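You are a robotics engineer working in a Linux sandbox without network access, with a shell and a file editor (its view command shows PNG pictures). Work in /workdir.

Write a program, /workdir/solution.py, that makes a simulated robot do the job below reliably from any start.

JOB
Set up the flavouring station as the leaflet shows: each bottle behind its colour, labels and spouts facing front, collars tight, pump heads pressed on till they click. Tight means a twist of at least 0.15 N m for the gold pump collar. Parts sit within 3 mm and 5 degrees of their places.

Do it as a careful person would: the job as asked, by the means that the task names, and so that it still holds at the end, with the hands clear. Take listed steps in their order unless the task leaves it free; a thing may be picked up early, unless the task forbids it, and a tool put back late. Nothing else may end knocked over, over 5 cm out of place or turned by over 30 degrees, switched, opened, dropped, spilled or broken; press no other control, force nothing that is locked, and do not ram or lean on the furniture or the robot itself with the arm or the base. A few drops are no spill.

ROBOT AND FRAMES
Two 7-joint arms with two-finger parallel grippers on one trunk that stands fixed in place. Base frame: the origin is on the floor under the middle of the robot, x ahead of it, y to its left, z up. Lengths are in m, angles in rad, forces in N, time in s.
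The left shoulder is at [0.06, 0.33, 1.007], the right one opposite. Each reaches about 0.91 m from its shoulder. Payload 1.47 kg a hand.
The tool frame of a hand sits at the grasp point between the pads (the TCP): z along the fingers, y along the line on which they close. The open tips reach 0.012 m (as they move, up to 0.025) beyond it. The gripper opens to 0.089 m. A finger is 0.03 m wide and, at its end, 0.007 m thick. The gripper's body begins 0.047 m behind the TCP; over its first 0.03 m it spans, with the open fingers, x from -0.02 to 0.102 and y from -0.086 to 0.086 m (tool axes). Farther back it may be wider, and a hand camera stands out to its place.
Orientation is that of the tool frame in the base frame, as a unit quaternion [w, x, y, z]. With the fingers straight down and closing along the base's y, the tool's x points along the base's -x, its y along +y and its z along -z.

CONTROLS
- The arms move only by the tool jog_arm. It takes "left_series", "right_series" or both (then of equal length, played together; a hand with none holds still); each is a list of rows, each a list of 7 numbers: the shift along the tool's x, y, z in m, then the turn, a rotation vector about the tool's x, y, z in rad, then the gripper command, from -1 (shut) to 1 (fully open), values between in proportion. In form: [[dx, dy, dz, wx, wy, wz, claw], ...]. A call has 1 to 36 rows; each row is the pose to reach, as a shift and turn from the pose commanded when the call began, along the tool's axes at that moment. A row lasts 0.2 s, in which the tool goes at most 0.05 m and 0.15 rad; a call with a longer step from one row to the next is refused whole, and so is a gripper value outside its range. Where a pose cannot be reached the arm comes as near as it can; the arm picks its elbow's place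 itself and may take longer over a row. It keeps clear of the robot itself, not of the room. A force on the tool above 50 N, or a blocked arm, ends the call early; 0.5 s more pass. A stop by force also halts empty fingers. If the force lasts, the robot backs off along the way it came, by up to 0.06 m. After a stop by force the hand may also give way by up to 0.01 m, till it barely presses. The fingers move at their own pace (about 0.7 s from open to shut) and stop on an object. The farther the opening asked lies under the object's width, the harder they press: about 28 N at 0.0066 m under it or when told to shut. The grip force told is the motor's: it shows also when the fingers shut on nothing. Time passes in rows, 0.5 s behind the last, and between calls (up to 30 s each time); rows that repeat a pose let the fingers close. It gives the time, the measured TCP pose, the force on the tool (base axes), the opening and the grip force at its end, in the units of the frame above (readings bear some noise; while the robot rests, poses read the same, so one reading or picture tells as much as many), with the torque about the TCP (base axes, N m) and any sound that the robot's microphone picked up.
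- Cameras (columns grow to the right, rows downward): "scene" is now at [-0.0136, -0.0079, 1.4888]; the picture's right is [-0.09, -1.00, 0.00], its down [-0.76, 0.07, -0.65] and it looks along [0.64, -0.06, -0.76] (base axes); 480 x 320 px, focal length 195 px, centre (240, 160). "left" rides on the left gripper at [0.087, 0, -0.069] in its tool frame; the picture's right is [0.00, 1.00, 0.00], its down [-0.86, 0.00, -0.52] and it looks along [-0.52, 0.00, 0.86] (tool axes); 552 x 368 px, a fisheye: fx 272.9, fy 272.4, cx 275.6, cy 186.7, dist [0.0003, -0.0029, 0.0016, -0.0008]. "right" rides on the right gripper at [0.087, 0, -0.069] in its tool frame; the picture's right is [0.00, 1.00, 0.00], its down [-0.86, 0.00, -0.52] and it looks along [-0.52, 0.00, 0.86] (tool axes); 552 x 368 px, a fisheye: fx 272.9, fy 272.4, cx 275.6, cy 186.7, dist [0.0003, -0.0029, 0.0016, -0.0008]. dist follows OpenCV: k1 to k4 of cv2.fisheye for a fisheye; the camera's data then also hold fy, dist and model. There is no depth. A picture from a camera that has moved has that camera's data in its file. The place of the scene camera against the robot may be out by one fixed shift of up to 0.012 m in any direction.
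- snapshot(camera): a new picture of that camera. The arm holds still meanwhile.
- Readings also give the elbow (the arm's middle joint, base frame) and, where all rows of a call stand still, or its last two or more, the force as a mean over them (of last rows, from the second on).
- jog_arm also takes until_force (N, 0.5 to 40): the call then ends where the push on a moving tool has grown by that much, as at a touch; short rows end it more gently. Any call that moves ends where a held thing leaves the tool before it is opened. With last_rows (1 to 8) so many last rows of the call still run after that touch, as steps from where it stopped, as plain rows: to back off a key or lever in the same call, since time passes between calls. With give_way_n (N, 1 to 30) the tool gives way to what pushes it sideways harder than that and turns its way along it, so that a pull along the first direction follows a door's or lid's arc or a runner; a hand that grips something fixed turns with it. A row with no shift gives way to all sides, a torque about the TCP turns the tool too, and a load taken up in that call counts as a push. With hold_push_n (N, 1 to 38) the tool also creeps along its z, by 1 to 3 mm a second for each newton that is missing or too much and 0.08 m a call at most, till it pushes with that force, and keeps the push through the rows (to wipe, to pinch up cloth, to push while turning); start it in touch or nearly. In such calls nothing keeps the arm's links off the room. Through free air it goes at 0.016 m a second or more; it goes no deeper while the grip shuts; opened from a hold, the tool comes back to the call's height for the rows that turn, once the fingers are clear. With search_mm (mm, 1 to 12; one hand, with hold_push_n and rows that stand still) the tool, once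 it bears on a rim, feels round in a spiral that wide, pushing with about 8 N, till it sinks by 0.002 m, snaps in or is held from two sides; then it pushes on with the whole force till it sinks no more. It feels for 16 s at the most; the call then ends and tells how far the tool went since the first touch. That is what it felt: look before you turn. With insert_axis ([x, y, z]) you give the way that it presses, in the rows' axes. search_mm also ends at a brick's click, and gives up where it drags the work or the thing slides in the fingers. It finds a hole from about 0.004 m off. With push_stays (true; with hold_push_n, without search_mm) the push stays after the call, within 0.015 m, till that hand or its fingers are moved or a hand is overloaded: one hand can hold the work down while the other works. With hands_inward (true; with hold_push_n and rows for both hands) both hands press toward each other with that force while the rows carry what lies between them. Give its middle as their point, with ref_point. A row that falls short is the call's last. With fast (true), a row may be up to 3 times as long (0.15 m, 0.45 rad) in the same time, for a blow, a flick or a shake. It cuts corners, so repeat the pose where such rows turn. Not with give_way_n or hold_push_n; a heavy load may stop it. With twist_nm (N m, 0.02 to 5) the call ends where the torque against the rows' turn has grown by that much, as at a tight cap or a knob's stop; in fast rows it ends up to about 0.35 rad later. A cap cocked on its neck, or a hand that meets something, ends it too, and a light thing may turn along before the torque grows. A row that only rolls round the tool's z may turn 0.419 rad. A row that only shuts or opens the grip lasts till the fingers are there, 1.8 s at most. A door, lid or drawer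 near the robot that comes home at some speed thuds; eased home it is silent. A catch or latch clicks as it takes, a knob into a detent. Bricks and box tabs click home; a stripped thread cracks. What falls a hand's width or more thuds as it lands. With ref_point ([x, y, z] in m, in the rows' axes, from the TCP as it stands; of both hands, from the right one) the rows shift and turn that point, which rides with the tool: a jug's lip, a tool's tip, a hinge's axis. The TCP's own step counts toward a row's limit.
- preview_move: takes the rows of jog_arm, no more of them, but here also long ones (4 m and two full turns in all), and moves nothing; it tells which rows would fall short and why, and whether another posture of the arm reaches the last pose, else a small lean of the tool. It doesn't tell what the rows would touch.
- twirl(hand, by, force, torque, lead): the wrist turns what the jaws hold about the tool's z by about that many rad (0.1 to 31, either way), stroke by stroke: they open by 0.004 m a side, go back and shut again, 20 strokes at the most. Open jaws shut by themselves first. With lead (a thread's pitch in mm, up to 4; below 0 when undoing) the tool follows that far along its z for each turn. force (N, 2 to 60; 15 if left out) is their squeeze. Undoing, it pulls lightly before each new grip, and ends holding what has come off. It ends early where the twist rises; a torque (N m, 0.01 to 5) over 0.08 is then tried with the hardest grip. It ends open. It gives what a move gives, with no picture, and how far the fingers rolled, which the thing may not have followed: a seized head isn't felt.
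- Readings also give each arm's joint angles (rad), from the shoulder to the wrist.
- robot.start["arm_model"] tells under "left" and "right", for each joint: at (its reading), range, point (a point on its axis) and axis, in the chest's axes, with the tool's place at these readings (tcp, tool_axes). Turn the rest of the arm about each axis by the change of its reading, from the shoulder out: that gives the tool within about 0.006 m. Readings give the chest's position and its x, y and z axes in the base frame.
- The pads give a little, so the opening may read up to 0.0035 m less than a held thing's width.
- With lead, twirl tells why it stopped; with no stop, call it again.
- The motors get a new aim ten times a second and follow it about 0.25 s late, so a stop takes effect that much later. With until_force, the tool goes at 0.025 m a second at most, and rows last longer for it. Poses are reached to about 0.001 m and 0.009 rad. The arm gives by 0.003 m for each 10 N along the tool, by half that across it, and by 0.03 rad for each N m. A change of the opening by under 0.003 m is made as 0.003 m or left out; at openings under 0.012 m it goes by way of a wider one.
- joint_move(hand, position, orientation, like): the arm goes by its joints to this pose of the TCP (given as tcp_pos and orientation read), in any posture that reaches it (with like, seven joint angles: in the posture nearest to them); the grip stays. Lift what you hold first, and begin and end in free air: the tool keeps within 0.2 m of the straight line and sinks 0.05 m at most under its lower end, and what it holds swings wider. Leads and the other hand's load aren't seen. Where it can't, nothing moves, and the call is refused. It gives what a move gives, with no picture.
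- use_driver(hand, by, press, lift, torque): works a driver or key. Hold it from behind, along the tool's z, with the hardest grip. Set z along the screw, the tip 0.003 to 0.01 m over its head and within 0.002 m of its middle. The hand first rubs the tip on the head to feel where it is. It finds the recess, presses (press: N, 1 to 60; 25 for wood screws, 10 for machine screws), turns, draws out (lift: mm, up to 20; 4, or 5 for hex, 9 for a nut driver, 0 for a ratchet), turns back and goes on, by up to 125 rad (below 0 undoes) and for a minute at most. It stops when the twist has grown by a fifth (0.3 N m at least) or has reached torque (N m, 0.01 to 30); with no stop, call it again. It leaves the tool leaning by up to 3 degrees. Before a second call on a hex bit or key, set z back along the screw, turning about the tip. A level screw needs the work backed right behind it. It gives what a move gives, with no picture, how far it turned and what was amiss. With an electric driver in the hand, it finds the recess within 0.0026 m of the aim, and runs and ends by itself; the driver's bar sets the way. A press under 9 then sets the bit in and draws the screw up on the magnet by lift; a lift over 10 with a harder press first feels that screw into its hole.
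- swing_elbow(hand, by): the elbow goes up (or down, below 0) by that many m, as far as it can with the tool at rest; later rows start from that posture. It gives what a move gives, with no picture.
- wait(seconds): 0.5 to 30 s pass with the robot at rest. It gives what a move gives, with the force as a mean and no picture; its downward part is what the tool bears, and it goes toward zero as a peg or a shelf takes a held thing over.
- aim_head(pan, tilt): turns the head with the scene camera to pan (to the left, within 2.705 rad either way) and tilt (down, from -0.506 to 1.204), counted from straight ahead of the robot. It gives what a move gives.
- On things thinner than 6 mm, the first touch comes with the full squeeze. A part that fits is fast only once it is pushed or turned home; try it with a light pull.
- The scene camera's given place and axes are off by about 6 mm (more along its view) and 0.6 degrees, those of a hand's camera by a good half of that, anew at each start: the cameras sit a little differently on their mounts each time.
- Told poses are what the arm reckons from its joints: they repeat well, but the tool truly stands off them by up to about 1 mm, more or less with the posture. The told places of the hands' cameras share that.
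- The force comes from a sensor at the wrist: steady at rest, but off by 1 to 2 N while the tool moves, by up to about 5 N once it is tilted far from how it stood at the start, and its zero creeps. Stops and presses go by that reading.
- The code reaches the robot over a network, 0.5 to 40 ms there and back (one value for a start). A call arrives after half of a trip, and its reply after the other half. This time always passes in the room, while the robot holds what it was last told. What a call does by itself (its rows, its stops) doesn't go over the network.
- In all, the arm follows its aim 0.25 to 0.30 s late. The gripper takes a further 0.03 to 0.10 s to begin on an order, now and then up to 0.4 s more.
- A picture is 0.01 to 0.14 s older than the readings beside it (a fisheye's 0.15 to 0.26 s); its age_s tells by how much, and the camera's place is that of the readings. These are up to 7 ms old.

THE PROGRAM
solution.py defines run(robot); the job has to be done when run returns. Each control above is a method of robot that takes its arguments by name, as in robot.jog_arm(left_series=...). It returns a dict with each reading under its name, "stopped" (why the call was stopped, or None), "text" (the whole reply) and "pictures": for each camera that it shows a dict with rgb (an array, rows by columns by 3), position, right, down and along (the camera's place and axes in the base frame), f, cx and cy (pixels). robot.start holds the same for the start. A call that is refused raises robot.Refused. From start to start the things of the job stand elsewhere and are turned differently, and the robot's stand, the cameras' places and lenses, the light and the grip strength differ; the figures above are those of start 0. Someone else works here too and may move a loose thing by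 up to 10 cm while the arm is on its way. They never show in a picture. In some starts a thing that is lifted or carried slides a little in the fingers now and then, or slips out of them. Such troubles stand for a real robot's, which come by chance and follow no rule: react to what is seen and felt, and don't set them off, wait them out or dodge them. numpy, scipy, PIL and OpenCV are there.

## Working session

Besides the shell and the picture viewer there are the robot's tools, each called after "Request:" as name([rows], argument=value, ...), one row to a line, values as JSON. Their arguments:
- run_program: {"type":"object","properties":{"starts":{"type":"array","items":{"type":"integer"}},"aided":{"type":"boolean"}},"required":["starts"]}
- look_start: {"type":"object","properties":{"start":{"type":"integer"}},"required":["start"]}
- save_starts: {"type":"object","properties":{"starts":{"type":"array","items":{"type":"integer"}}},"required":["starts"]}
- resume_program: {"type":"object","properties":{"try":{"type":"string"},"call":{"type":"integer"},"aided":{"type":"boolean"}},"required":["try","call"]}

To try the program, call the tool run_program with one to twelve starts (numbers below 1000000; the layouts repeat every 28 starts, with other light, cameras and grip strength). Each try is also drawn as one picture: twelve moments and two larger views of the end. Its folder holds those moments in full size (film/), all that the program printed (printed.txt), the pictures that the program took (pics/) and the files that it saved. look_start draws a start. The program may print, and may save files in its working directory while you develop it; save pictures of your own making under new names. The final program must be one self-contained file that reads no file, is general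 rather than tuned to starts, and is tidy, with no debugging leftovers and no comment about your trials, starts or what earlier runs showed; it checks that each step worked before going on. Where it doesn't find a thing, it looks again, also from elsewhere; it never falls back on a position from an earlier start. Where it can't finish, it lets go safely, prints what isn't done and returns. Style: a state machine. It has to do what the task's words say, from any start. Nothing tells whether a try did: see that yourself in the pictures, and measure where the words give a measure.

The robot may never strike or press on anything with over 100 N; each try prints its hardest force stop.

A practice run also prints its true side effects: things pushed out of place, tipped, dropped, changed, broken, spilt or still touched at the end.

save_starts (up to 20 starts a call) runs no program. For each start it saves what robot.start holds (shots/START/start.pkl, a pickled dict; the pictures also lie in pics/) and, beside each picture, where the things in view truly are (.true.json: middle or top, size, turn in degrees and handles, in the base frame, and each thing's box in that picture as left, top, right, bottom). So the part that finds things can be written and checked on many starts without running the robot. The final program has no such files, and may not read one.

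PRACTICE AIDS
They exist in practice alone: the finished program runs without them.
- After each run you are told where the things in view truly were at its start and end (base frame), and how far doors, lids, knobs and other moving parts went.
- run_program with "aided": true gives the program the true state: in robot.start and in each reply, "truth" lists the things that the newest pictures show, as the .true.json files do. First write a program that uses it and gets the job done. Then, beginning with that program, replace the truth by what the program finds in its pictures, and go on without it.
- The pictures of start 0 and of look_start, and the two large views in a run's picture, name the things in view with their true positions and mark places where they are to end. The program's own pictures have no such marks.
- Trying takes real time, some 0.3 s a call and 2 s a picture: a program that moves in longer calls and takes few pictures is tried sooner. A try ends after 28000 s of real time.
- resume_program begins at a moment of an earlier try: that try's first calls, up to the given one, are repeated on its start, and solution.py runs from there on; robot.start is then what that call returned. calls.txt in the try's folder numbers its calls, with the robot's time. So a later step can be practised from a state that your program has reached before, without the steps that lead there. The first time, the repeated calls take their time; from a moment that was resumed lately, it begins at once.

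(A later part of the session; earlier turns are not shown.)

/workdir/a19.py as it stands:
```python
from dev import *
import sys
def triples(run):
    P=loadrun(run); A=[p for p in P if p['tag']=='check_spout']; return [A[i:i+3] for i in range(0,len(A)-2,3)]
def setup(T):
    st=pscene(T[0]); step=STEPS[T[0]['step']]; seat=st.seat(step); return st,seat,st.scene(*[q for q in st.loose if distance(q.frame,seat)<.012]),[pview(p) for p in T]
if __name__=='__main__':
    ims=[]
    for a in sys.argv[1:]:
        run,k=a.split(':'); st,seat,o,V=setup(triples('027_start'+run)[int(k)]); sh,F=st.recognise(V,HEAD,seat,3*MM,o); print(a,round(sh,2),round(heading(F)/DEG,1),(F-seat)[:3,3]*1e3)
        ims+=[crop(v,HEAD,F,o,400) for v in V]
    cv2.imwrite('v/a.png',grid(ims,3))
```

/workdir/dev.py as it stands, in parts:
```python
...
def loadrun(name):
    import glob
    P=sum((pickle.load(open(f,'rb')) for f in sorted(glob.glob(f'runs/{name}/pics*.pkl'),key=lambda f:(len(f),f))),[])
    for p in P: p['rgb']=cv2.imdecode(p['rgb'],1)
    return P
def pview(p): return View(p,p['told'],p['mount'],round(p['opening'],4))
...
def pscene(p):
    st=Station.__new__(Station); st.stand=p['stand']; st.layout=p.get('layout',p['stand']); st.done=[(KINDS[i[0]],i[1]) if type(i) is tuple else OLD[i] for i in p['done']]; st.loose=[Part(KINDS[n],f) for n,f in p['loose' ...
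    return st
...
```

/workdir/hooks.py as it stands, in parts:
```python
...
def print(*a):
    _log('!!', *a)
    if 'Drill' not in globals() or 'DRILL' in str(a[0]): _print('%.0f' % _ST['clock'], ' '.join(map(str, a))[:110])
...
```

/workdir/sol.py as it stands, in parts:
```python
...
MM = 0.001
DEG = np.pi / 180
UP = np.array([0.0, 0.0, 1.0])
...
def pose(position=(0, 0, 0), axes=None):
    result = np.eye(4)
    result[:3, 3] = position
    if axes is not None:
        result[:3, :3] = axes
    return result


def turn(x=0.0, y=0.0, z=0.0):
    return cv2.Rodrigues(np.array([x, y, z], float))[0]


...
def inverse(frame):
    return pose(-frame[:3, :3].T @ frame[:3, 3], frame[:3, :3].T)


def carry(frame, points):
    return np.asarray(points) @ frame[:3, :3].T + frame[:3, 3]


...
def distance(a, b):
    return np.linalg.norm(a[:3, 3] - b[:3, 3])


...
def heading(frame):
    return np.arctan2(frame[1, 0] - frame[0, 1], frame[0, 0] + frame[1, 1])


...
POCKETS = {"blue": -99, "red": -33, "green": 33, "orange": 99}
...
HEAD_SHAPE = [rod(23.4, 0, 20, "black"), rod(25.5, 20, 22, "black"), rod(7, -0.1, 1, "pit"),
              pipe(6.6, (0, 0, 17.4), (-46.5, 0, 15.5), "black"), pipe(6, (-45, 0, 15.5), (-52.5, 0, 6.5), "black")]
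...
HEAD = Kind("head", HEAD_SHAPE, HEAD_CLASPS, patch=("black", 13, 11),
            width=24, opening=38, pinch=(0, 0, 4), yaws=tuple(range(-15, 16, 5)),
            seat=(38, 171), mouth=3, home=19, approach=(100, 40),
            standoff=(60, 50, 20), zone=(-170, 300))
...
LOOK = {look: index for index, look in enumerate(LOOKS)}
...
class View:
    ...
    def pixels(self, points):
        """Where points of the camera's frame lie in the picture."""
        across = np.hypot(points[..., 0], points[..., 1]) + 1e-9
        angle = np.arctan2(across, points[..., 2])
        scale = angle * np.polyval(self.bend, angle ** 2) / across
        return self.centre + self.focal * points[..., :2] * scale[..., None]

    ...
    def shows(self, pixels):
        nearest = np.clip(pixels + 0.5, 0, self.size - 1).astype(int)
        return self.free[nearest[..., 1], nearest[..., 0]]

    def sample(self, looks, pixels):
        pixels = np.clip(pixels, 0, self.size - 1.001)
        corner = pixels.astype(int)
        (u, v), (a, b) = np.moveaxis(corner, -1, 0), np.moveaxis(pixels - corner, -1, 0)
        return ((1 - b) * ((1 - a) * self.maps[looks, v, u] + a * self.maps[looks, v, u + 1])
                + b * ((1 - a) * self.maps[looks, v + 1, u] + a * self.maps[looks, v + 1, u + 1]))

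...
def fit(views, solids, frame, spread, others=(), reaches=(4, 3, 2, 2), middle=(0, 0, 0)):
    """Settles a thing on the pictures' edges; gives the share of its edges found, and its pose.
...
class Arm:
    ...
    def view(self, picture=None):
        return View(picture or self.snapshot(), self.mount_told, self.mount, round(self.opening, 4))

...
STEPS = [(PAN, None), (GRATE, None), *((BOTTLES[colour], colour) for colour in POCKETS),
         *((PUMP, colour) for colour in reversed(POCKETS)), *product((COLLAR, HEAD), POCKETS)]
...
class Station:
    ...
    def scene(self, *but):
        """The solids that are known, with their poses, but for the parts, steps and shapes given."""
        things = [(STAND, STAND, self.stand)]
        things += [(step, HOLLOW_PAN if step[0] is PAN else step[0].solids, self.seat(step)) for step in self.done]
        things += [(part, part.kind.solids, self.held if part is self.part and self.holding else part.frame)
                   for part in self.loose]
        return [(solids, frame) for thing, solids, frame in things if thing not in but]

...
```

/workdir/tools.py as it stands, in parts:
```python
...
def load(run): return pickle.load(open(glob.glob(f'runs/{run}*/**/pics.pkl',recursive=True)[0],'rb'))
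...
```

View /workdir/v/a.png

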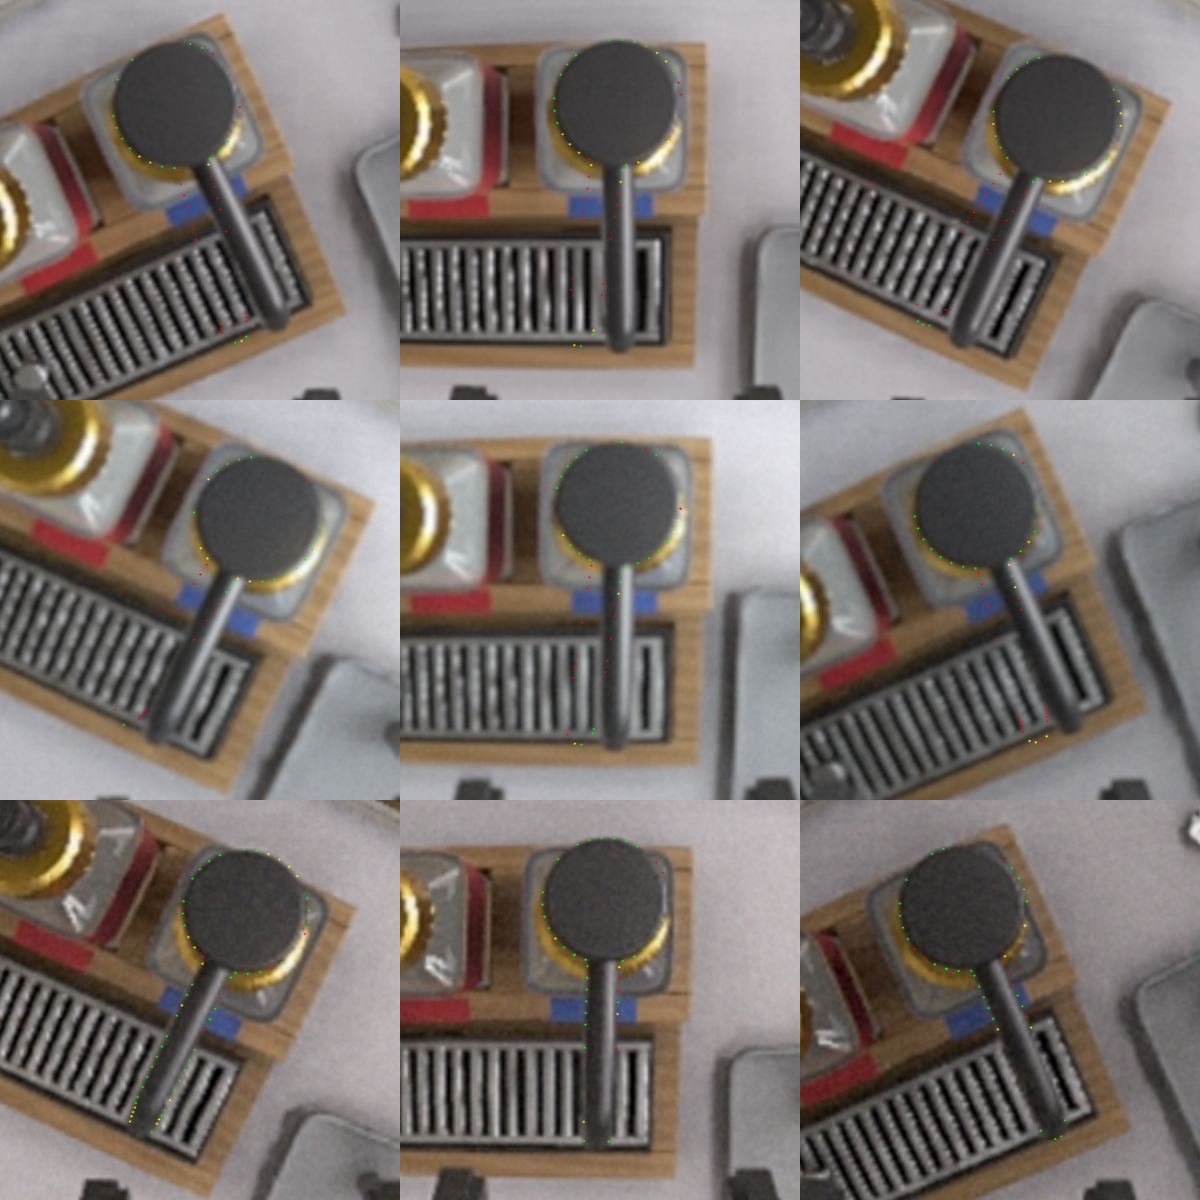

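```bash
cd /workdir && cat > a20.py <<'EOF'
from a19 import *
import re,time
CAP=HEAD_SHAPE[:2]
def costs(view,frame,half=3.3,r0=16,r1=45):
    yaws=np.arange(-180,180,.5)*DEG; along=np.arange(r0,r1,1.); across=np.linspace(-half,half,9)
    strip=np.array([[(-r,y,17.4-0.041*r) for r in along] for y in across])*MM
    to_cam=inverse(view.camera)@frame
    px=view.pixels(np.array([carry(to_cam@pose(axes=turn(z=a)),strip) for a in yaws]))
    C=np.stack([view.sample(LOOK[l],px) for l in ('white','wood','green')],-1)
    cap=np.array([view.sample(LOOK[l],view.pixels(carry(to_cam,np.array([[0,0,.022]]))))[0] for l in ('white','wood','green')])
    med=np.median(C,axis=2,keepdims=True); un=np.abs(C-med).sum(-1).mean((1,2)); dark=np.median(np.abs(med-cap).sum(-1)[:,:,0],axis=1)
    hid=1-view.shows(px).mean((1,2))
    return yaws/DEG,un+100*hid,dark
def est(view,seat,o,**k):
    sh,F=fit([view],CAP,seat,(2,2,.3,.1,.1,.01),o,(5,4,3,2),20*MM*UP)
    y,un,dark=costs(view,F,**k); c=un+.5*dark; i=c.argmin(); near=np.abs((y-y[i]+180)%360-180)<6
    j=np.where(near,un,1e9).argmin(); far=np.abs((y-y[i]+180)%360-180)>15
    return sh,y[j]+heading(F)/DEG,c[i],c[far].min(),y[i]
if __name__=='__main__':
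  for s in sys.argv[1:]:
    run='027_start'+s; old=[float(l.split()[1]) for l in open('runs/%s/log.txt'%run) if l.startswith('  spout')]; last=None; line=''
    for T,od in zip(triples(run),old):
        st,seat,o,V=setup(T); E=np.array([est(v,seat,o) for v in V])
        if T[0]['step']!=last: line+='\n%s %s:'%(s,STEPS[T[0]['step']][1][0]); last=T[0]['step']
        line+=' [%s r%.2f c%.2f]%s'%(' '.join('%.1f'%e for e in E[:,1]),(E[:,2]/E[:,3]).max(),E[:,0].min(),'%+.0f'%-od if abs(od)>3 else '')
    print(line.strip(),flush=True)
EOF
(OMP_NUM_THREADS=1 python3 a20.py 130 128 137 138 141 143 > /tmp/o1 &  OMP_NUM_THREADS=1 python3 a20.py 140 142 144 145 > /tmp/o2; wait); cut -c1-330 /tmp/o1 /tmp/o2
```

```text
130 b: [1.0 1.0 1.0 r0.37 c0.69]
130 r: [2.5 2.5 2.5 r0.44 c0.75]
130 g: [2.0 2.0 2.0 r0.38 c0.79]-33 [-31.0 -31.5 -31.5 r0.45 c0.69]+31 [-0.5 -0.5 -0.0 r0.34 c0.73]
130 o: [-0.0 -0.5 -0.5 r0.41 c0.74]
128 b: [-1.1 -0.1 -0.6 r0.41 c0.79]
128 r: [-0.6 -0.6 -2.1 r0.75 c0.60]
128 g: [-0.1 0.4 0.4 r0.70 c0.79]
128 o: [-0.1 0.4 -0.6 r0.70 c0.64]+6 [6.4 6.4 5.9 r0.80 c0.61]-8 [-1.1 -1.1 -1.6 r0.79 c0.66]+6 [4.9 4.9 4.4 r0.76 c0.63]-6 [-1.6 -0.6 -2.1 r0.78 c0.64]
137 b: [-0.5 -0.5 -1.0 r0.46 c0.80]+9 [8.5 8.5 8.5 r0.46 c0.87]-9 [-0.5 -0.5 -0.5 r0.47 c0.82]+7 [6.0 6.0 6.0 r0.45 c0.93]-7 [-1.0 -0.5 -0.0 r0.47 c0.75]+9 [8.5 8.5 8.5 r0.43 c0.87]-9 [-0.5 -0.0 0.5 r0.50 c0.52]+9 [8.5 8.5 8.5 r0.47 c0.90]-9 [-0.5 -0.5 -0.5 r0.45 c0.85]+10 [9.5 9.0 9.0 r0.47 c0.85]-10 [-0.5 -0.0 0.5 r0.45 c0.44]
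137 r: [1.0 0.5 1.0 r0.49 c0.83]+9 [10.0 10.0 10.0 r0.39 c0.85]-7 [3.0 3.0 3.0 r0.39 c0.85]+10 [13.5 13.5 13.0 r0.38 c0.81]-8 [5.5 5.5 6.0 r0.39 c0.94]-6 [-0.5 -0.0 0.5 r0.48 c0.87]+6 [6.0 6.0 6.0 r0.41 c0.83]-6 [0.5 -0.0 -0.0 r0.44 c0.78]+14 [14.5 14.5 14.5 r0.37 c0.85]-15 [-0.5 -1.0 -1.0 r0.42 c0.80]+14 [13.0 12.5 13.0 r0.43 c
138 b: [0.9 0.4 0.9 r0.41 c0.77]+4 [4.9 4.4 4.4 r0.42 c0.84]-6 [-1.6 -1.6 -1.1 r0.44 c0.75]
138 r: [0.4 0.4 -0.1 r0.41 c0.75]
138 g: [0.4 -0.1 0.4 r0.39 c0.75]
138 o: [-0.6 -0.6 -1.1 r0.58 c0.76]
141 b: [1.6 1.6 2.1 r0.37 c0.85]
141 r: [1.6 1.6 1.6 r0.41 c0.76]
141 g: [1.1 0.6 1.1 r0.31 c0.80]
141 o: [-0.9 -0.9 -0.9 r0.55 c0.85]
143 b: [0.1 0.1 -0.4 r0.59 c0.68]
143 r: [0.1 0.6 -0.4 r0.55 c0.70]
143 g: [0.6 0.6 0.6 r0.34 c0.85]
143 o: [2.1 1.6 1.6 r0.52 c0.85]
140 b: [-1.1 -1.1 -1.1 r0.33 c0.69]+7 [5.9 5.9 5.9 r0.36 c0.68]-6 [-0.1 -0.1 0.4 r0.36 c0.69]+6 [5.9 5.9 5.9 r0.36 c0.75]-6 [-0.6 -0.6 -0.6 r0.37 c0.73]+9 [8.4 8.4 8.4 r0.33 c0.72]-9 [-0.6 -0.6 -0.6 r0.35 c0.67]
140 r: [-1.1 -1.1 -1.1 r0.44 c0.75]-21 [-22.6 -22.1 -22.1 r0.45 c0.73]+22 [-0.6 -0.1 -0.1 r0.44 c0.72]+10 [9.4 9.4 9.4 r0.42 c0.76]-10 [-1.1 -1.1 -1.1 r0.44 c0.72]
140 g: [-0.1 -0.1 -0.1 r0.33 c0.72]+5 [4.4 4.4 4.4 r0.33 c0.82]-5 [-0.1 -0.6 -0.6 r0.33 c0.77]
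140 o: [0.4 0.4 0.4 r0.59 c0.82]+9 [8.9 8.9 8.9 r0.54 c0.83]-10 [-1.1 -1.1 -1.1 r0.54 c0.80]
142 b: [-1.1 -1.1 -1.1 r0.40 c0.85]
142 r: [-0.6 -0.6 0.9 r0.44 c0.52]-16 [-17.6 -16.6 -17.1 r0.49 c0.73]+17 [-0.6 -0.6 -0.1 r0.45 c0.75]-25 [-26.1 -25.6 -25.6 r0.45 c0.68]+25 [-0.6 -0.6 -0.1 r0.41 c0.73]-17 [-17.6 -17.1 -16.6 r0.47 c0.72]+17 [-0.6 -0.6 -0.1 r0.54 c0.71]-17 [-17.6 -17.1 -17.1 r0.50 c0.76]+17 [-0.6 -0.6 -0.1 r0.46 c0.74]-16 [-17.1 -16.6 -16.6 r0.50
144 b: [-0.0 -0.5 -0.5 r0.36 c0.81]+9 [8.0 8.5 8.0 r0.35 c0.95]-9 [-0.5 -1.0 -0.5 r0.42 c0.90]
144 r: [2.0 2.0 2.0 r0.37 c0.67]
144 g: [-0.0 -0.0 -0.0 r0.35 c0.72]
144 o: [-0.5 -0.5 -0.5 r0.42 c0.74]+6 [5.5 5.5 5.0 r0.46 c0.71]-6 [-0.5 -0.0 -1.0 r0.43 c0.64]+10 [9.5 10.0 9.0 r0.43 c0.81]
145 b: [0.1 0.6 0.1 r0.46 c0.92]
145 r: [1.1 0.6 0.6 r0.62 c0.90]
145 g: [-0.4 -0.4 -0.4 r0.43 c0.82]
145 o: [-0.4 0.1 -0.4 r0.60 c0.89]
```

```bash
cd /workdir && awk '/^CHECK_SPOUT/{f=1} f' runs/027_start136/log.txt | sed 's/left joints allow.*//; s/right joints allow.*//' | grep -v " pic " | cut -c1-175 | head -48; awk '/^TAKES_STEM/{f=1} f' runs/027_start136/log.txt | sed 's/left joints allow.*//; s/right joints allow.*//; s/ J \[[^]]*\]//' | cut -c1-175 | head -12;  grep "  stand" runs/027_start136/log.txt | head -2
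```

```text
CHECK_SPOUT ('head', 'blue')
  #1192 1787.8 join l n=0  [709.8 -63.7 978.7] F [-1.4 -1.7  0.2] T 0.24 -0.17 0.18 op 37.6 J [ 0.6  0.7 -0.   1.2 -0.   0.8  0.1]  
  #1193 1788.5 jog_ l n=1  [709.8 -63.6 978.4] F [-1.8 -1.5 -0.1] T 0.22 -0.24 0.17 op 37.6 J [ 0.6  0.7 -0.   1.2 -0.   0.8  0.1]   
  #1195 1790.4 join l n=0  [696.  -94.9 968.9] F [-1.6 -2.2 -0.2] T 0.29 -0.21 0.20 op 37.6 J [ 0.8  0.8 -0.3  1.2 -0.3  0.8  0.8]  
  #1196 1791.2 jog_ l n=1  [696.1 -94.7 968.6] F [-1.7 -1.9 -0.4] T 0.26 -0.24 0.18 op 37.6 J [ 0.8  0.8 -0.3  1.2 -0.3  0.8  0.8]   
  #1198 1792.5 join l n=0  [ 692.8 -108.4  961.3] F [-1.5 -2.  -0.2] T 0.28 -0.20 0.17 op 37.6 J [ 0.9  0.9 -0.4  1.  -0.3  0.9  1.1]  
  #1199 1793.7 jog_ l n=5  [ 697.  -125.6  959. ] F [-1.7 -2.1  0. ] T 0.28 -0.20 0.15 op 37.6 J [ 0.9  1.2 -0.4  0.4 -0.3  1.3  1.2]   left hand out of reach, approached as f
  #1200 1794.4 jog_ l n=2  [ 695.8 -125.8  958. ] F [-1.7 -2.4  0.2] T 0.28 -0.17 0.16 op 37.6 J [ 0.9  1.2 -0.4  0.4 -0.3  1.3  1.2]   left hand out of reach, approached as f
  #1201 1795.4 jog_ l n=2  [ 695.7 -125.7  957.7] F [-1.9 -2.1  0.7] T 0.24 -0.16 0.14 op 37.6 J [ 0.9  1.2 -0.4  0.4 -0.3  1.3  1.2]   left hand out of reach, approached as f
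!! check_spout: the left hand does not reach its goal
RECOVER ('head', 'blue')
  #1202 1796.3 jog_ l n=2  [ 695.8 -125.7  957.6] F [-2.  -1.8  0.6] T 0.22 -0.18 0.12 op 37.6 J [ 0.9  1.2 -0.4  0.4 -0.3  1.3  1.2]   
  #1203 1797.3 jog_ l n=5  [ 694.4 -123.9  974.3] F [-1.6 -2.3  0.1] T 0.30 -0.18 0.18 op 37.6 J [ 0.9  1.2 -0.4  0.4 -0.3  1.3  1.2]   left hand out of reach, approached as f
CHECK_STAND ('head', 'blue')
  #1204 1798.7 join l n=0  [ 691.2 -113.8  972.9] F [-2.  -2.7  0.2] T 0.32 -0.21 0.20 op 37.6 J [ 1.   1.  -0.4  0.9 -0.3  1.   1.2]  
  #1205 1799.7 join l n=0  [ 689.2 -103.9  972. ] F [-2.3 -2.3 -0.5] T 0.30 -0.31 0.17 op 37.6 J [ 1.   0.9 -0.5  1.  -0.3  0.9  1.2]  
  #1206 1800.7 join l n=0  [683.5 -84.7 969.8] F [-1.9 -1.6  0.5] T 0.21 -0.17 0.15 op 37.6 J [ 1.   0.7 -0.4  1.3 -0.4  0.7  1.1]  
  #1207 1801.9 join l n=0  [673.  -44.4 964.4] F [-1.2 -2.5 -0.2] T 0.33 -0.17 0.28 op 37.6 J [ 0.9  0.5 -0.4  1.6 -0.4  0.4  1. ]  
  #1208 1803.0 join l n=0  [662.5  -5.3 958.7] F [-2.  -2.  -0.5] T 0.24 -0.26 0.27 op 37.6 J [ 0.8  0.4 -0.3  1.9 -0.3  0.2  0.6]  
  #1209 1804.4 join l n=0  [652.8  35.4 954.6] F [-1.7 -2.1 -0.6] T 0.26 -0.25 0.29 op 37.6 J [ 0.5  0.3 -0.   2.  -0.   0.1  0. ]  
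  #1210 1805.8 jog_ l n=2  [653.2  35.7 954.6] F [-1.2 -1.8  0. ] T 0.24 -0.13 0.25 op 88.4 J [ 0.5  0.3  0.   2.   0.   0.1 -0. ]   
  #1211 1806.5 jog_ l n=1  [653.2  35.7 954.7] F [-1.3 -1.8  0. ] T 0.25 -0.14 0.25 op 88.4 J [ 0.5  0.3  0.   2.   0.   0.1 -0. ]   
  share 0.93
  stand -
CHOOSE ('head', 'blue')
PUSH ('head', 'blue')
  #1213 1808.1 join l n=0  [595.  122.2 985.9] F [-1.5 -2.   0. ] T 0.27 -0.16 0.26 op 88.4 J [ 0.4  0.  -0.1  2.3 -0.   0.2  0.1]  
  #1214 1809.2 join l n=0  [ 536.8  208.4 1017.8] F [-1.8 -1.9 -0.1] T 0.28 -0.23 0.22 op 88.4 J [ 0.2 -0.3  0.   2.4  0.   0.4 -0. ]  
  #1215 1810.4 join l n=0  [ 478.3  294.1 1048.8] F [-1.4 -2.3 -0.6] T 0.32 -0.21 0.20 op 88.4 J [ 0.1 -0.6  0.   2.5  0.1  0.7 -0.1]  
  #1216 1811.6 join l n=0  [ 419.7  379.9 1080. ] F [-1.6 -1.7 -0.1] T 0.26 -0.22 0.14 op 88.4 J [-0.1 -0.7 -0.1  2.5  0.   1.  -0.2]  
  #1217 1812.9 join r n=0  [ 511.8 -306.7 1059.6] F [ 0.9 -0.2 -0.1] T 0.03 0.12 0.01 op 48.4 J [ 0.  -0.4  0.   2.3  0.   0.8 -0. ]  
  #1218 1814.9 join r n=0  [ 600.1 -237.3 1039.2] F [ 0.9  0.3 -0.3] T -0.04 0.11 -0.01 op 48.4 J [ 0.1 -0.1  0.1  2.1 -0.   0.7  0.1]  
  #1219 1816.1 join r n=0  [ 690.7 -164.9 1017.8] F [ 0.9 -0.1 -0.1] T 0.02 0.09 0.01 op 48.4 J [ 0.2  0.3  0.   1.7 -0.   0.7  0.1]  
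  #1220 1817.7 join r n=0  [781.3 -94.2 996.8] F [ 1.1  0.1 -0.5] T -0.01 0.12 0.01 op 48.4 J [ 0.3  0.7 -0.   1.1 -0.   0.9  0.1]  
  #1221 1819.8 jog_ r n=2  [780.6 -93.  997.3] F [ 1.  -0.1 -0.4] T 0.02 0.12 0.02 op 0.0 J [ 0.3  0.7 -0.   1.1 -0.   0.9  0.1]   
  #1222 1821.0 jog_ r n=3  [780.5 -93.1 983.8] F [ 0.9  0.  -0.3] T 0.01 0.11 0.01 op 0.0 J [ 0.3  0.7 -0.   1.1 -0.   0.9  0.1]   
  #1223 1824.9 jog_ r n=19 {'until_force': 3.5} [780.5 -92.3 964.8] F [0.9 0.  0.5] T 0.00 0.15 0.01 op 0.0 J [ 0.3  0.7 -0.   1.1 -0.   0.8  0.1] stopped in row  
  #1224 1826.9 jog_ r n=7 {'until_force': 30} [781.2 -92.1 964.7] F [-0.2 -0.5  5.9] T -0.02 0.20 0.02 op 0.0 J [ 0.3  0.7 -0.   1.1 -0.   0.8  0.1]   
  #1225 1828.8 jog_ r n=7 {'until_force': 30} [780.  -92.3 964.6] F [ 1.6  0.4 10.9] T 0.01 0.16 0.02 op 0.0 J [ 0.3  0.7 -0.   1.2 -0.   0.8  0.1]   
  #1226 1830.8 jog_ r n=7 {'until_force': 30} [781.1 -92.2 964.5] F [-2.  -0.9 17.1] T -0.04 0.30 0.06 op 0.0 J [ 0.3  0.7 -0.   1.2 -0.   0.8  0.1]   
  #1227 1833.0 jog_ r n=8 {'until_force': 30} [779.5 -92.7 964.3] F [ 1.3  0.5 21.4] T -0.02 0.18 0.00 op 0.0 J [ 0.3  0.7 -0.   1.2 -0.   0.8  0.1]   
  #1228 1834.9 jog_ r n=7 {'until_force': 30} [780.5 -92.2 964.2] F [-3.1 -1.6 27.3] T -0.08 0.32 0.02 op 0.0 J [ 0.3  0.7 -0.   1.2 -0.   0.8  0.1]   
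  #1229 1837.6 jog_ r n=8 {'until_force': 30} [780.1 -92.6 964.7] F [0.3 0.2 2.2] T -0.04 0.16 0.00 op 0.0 J [ 0.3  0.7 -0.   1.2 -0.   0.7  0.1] stopped in row 8 (right hand)
  #1230 1839.5 jog_ r n=7 {'until_force': 30} [780.6 -92.5 964.7] F [-0.6 -0.4  7.2] T -0.05 0.18 0.02 op 0.0 J [ 0.3  0.7 -0.   1.2 -0.   0.7  0.1]   
  #1231 1840.5 jog_ r n=2  [780.4 -92.6 964.8] F [ 0.5 -0.2  1.9] T 0.00 0.15 0.02 op 0.0 J [ 0.3  0.7 -0.   1.2 -0.   0.7  0.1]   
  #1232 1841.8 jog_ r n=4  [780.3 -92.5 993.5] F [ 1.1  0.2 -0.4] T -0.01 0.12 0.00 op 0.0 J [ 0.3  0.7 -0.   1.2 -0.   0.8  0.1]   
!! push: the head does not click
RECOVER ('head', 'blue')
TAKES_STEM ('head', 'blue')
  #1184 1774.4 jog_ l n=7 {'until_force': 30} [767.6 -91.6 954. ] F [-2.7 -1.1  5.5] T 0.27 -0.19 0.29 op 23.6   
  #1185 1776.4 jog_ l n=7 {'until_force': 30} [767.3 -91.2 952.5] F [-2.9 -1.3  9. ] T 0.25 -0.21 0.29 op 23.6   
  #1186 1778.3 jog_ l n=7 {'until_force': 30} [766.9 -91.3 951.7] F [-3.5 -0.3 13.3] T 0.20 -0.31 0.25 op 23.6   
  takes True height -1.1
  height -1.1
PRESS ('head', 'blue')
  #1187 1780.3 jog_ l n=7 {'until_force': 30} [767.4 -91.4 950.8] F [-5.   0.9 17.2] T 0.24 -0.29 0.29 op 23.6   
  #1188 1782.3 jog_ l n=7 {'until_force': 30} [766.8 -91.3 946.3] F [-1.9 -1.2 18.4] T 0.23 -0.32 0.27 op 23.6  snap 
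  #1189 1783.8 jog_ l n=5  [767.1 -91.6 946.7] F [-0.2 -2.7  0.2] T 0.20 -0.25 0.29 op 23.6   
RELEASE ('head', 'blue')
  #1190 1785.0 jog_ l n=2  [767.1 -91.6 946.8] F [-1.4 -1.9  0.1] T 0.24 -0.13 0.25 op 37.6   
  stand - [-0.9  1.4 -0.2  0.2 -0.2  0.2] [-0.8  3.6 -1.1  0.2 -0.2  0.2]
  stand -
```

```bash
cd /workdir && cat > a21.py <<'EOF'
from a19 import *
CAP=HEAD_SHAPE[:2]
def curves(view,frame):
    yaws=np.arange(-180,180,.5)*DEG
    strip=np.array([[(-r,y,17.4-0.041*r) for r in np.arange(16,45)] for y in np.linspace(-3.3,3.3,9)])*MM
    to_cam=inverse(view.camera)@frame
    px=view.pixels(np.array([carry(to_cam@pose(axes=turn(z=a)),strip) for a in yaws]))
    C=np.stack([view.sample(LOOK[l],px) for l in ('white','wood','green')],-1)
    top=view.light(view.pixels(carry(to_cam,np.array([[0,0,.022]]))))[0]-20
    med=np.median(C,axis=2,keepdims=True); un=np.abs(C-med).sum(-1).mean((1,2))+100*(1-view.shows(px).mean((1,2)))
    light=np.maximum(np.percentile(C[...,0].mean(2),25,axis=1)-top,0); chroma=np.abs(C[...,1:]).sum(-1).mean((1,2))
    return yaws/DEG,un,light,chroma,top
out=[]
def one(tag,view,seat,o):
    sh,F=fit([view],CAP,seat,(2,2,.3,.1,.1,.01),o,(5,4,3,2),20*MM*UP); y,un,light,chroma,top=curves(view,F); out.append((tag,sh,y+heading(F)/DEG,un,light,chroma,top))
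for run in sys.argv[2:]:
    P=loadrun(run)
    for i,p in enumerate(P):
        if p['tag']=='check_spout' or p['tag']=='verify' and p['part'][0]=='head':
            st=pscene(p); step=(HEAD,'blue') if run[:3]=='025' else STEPS[p['step']]; seat=st.seat(step); one('%s/%d'%(run[-3:],i),pview(p),seat,st.scene(*[q for q in st.loose if distance(q.frame,seat)<.012]))
        elif p['step'] is None and p['tag']=='look_twice':
            st=pscene(p); c=min(POCKETS,key=lambda c:np.linalg.norm(st.seat((HEAD,c))[:3,3]-p['note'])); one('A%s/%d'%(run[-3:],i),pview(p),st.seat((HEAD,c)),st.scene((HEAD,c)))
pickle.dump(out,open(sys.argv[1],'wb'))
EOF
(OMP_NUM_THREADS=1 python3 a21.py /tmp/c1.pk 027_start1{28,30,37,38,39,41} 025_start{4,5,12} 023_start12{4,5,6,7} &  OMP_NUM_THREADS=1 python3 a21.py /tmp/c2.pk 027_start14{0,2,3,4,5} 023_start1{29,30,31,32,33,34,35}; wait); cat > a22.py <<'EOF'
import pickle,numpy as np
D=pickle.load(open('/tmp/c1.pk','rb'))+pickle.load(open('/tmp/c2.pk','rb'))
for a,b in ((.5,0),(1,0),(.5,.5),(1,.5),(1,1),(.5,1),(2,1)):
    R={'V':[],'A':[]}
    for tag,sh,y,un,light,chroma,top in D:
        c=un+a*light+b*chroma; i=c.argmin(); far=np.abs((y-y[i]+180)%360-180)>15; near=np.abs((y-y[i]+180)%360-180)<5
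        R['A' if tag[0]=='A' else 'V'].append((c[i]/c[far].min(),y[i],y[np.where(near,un,1e9).argmin()],tag,sh))
    for k,r in R.items():
        q=np.array([x[:3] for x in r]); print(a,b,k,len(r),'ratio 50/95/max',np.percentile(q[:,0],(50,95,100)).round(2),'far',[(x[3],round(x[1])) for x in r if abs(x[1])>35][:5],'diff to un',np.percentile(np.abs(q[:,1]-q[:,2]),(50,95,100)), 'min share %.2f'%min(x[4] for x in r))
EOF
python3 a22.py
```

```text
0.5 0 V 427 ratio 50/95/max [0.22 0.37 0.72] far [('rt5/33', 64)] diff to un [0.  0.5 0.5] min share 0.44
0.5 0 A 160 ratio 50/95/max [0.33 0.51 1.  ] far [] diff to un [0.  0.5 0.5] min share 0.57
1 0 V 427 ratio 50/95/max [0.19 0.29 0.72] far [('rt5/33', 64)] diff to un [0.  0.5 1. ] min share 0.44
1 0 A 160 ratio 50/95/max [0.27 0.5  0.77] far [] diff to un [0.  0.5 1. ] min share 0.57
0.5 0.5 V 427 ratio 50/95/max [0.25 0.44 0.63] far [('rt5/33', 64)] diff to un [0.  0.5 1. ] min share 0.44
0.5 0.5 A 160 ratio 50/95/max [0.4  0.61 1.  ] far [] diff to un [0.  0.5 1. ] min share 0.57
1 0.5 V 427 ratio 50/95/max [0.21 0.32 0.49] far [('rt5/33', 64)] diff to un [0.  0.5 1. ] min share 0.44
1 0.5 A 160 ratio 50/95/max [0.33 0.49 0.83] far [] diff to un [0.  0.5 1. ] min share 0.57
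1 1 V 427 ratio 50/95/max [0.22 0.35 0.46] far [('rt5/33', 64)] diff to un [0.  0.5 1. ] min share 0.44
1 1 A 160 ratio 50/95/max [0.36 0.54 0.86] far [] diff to un [0. 1. 2.] min share 0.57
0.5 1 V 427 ratio 50/95/max [0.28 0.5  0.76] far [('rt5/33', 64)] diff to un [0.  0.5 1. ] min share 0.44
0.5 1 A 160 ratio 50/95/max [0.46 0.75 0.99] far [] diff to un [0. 1. 2.] min share 0.57
2 1 V 427 ratio 50/95/max [0.18 0.28 0.44] far [('rt5/33', 64)] diff to un [0.  0.5 1. ] min share 0.44
2 1 A 160 ratio 50/95/max [0.3  0.49 0.67] far [] diff to un [0. 1. 2.] min share 0.57
```

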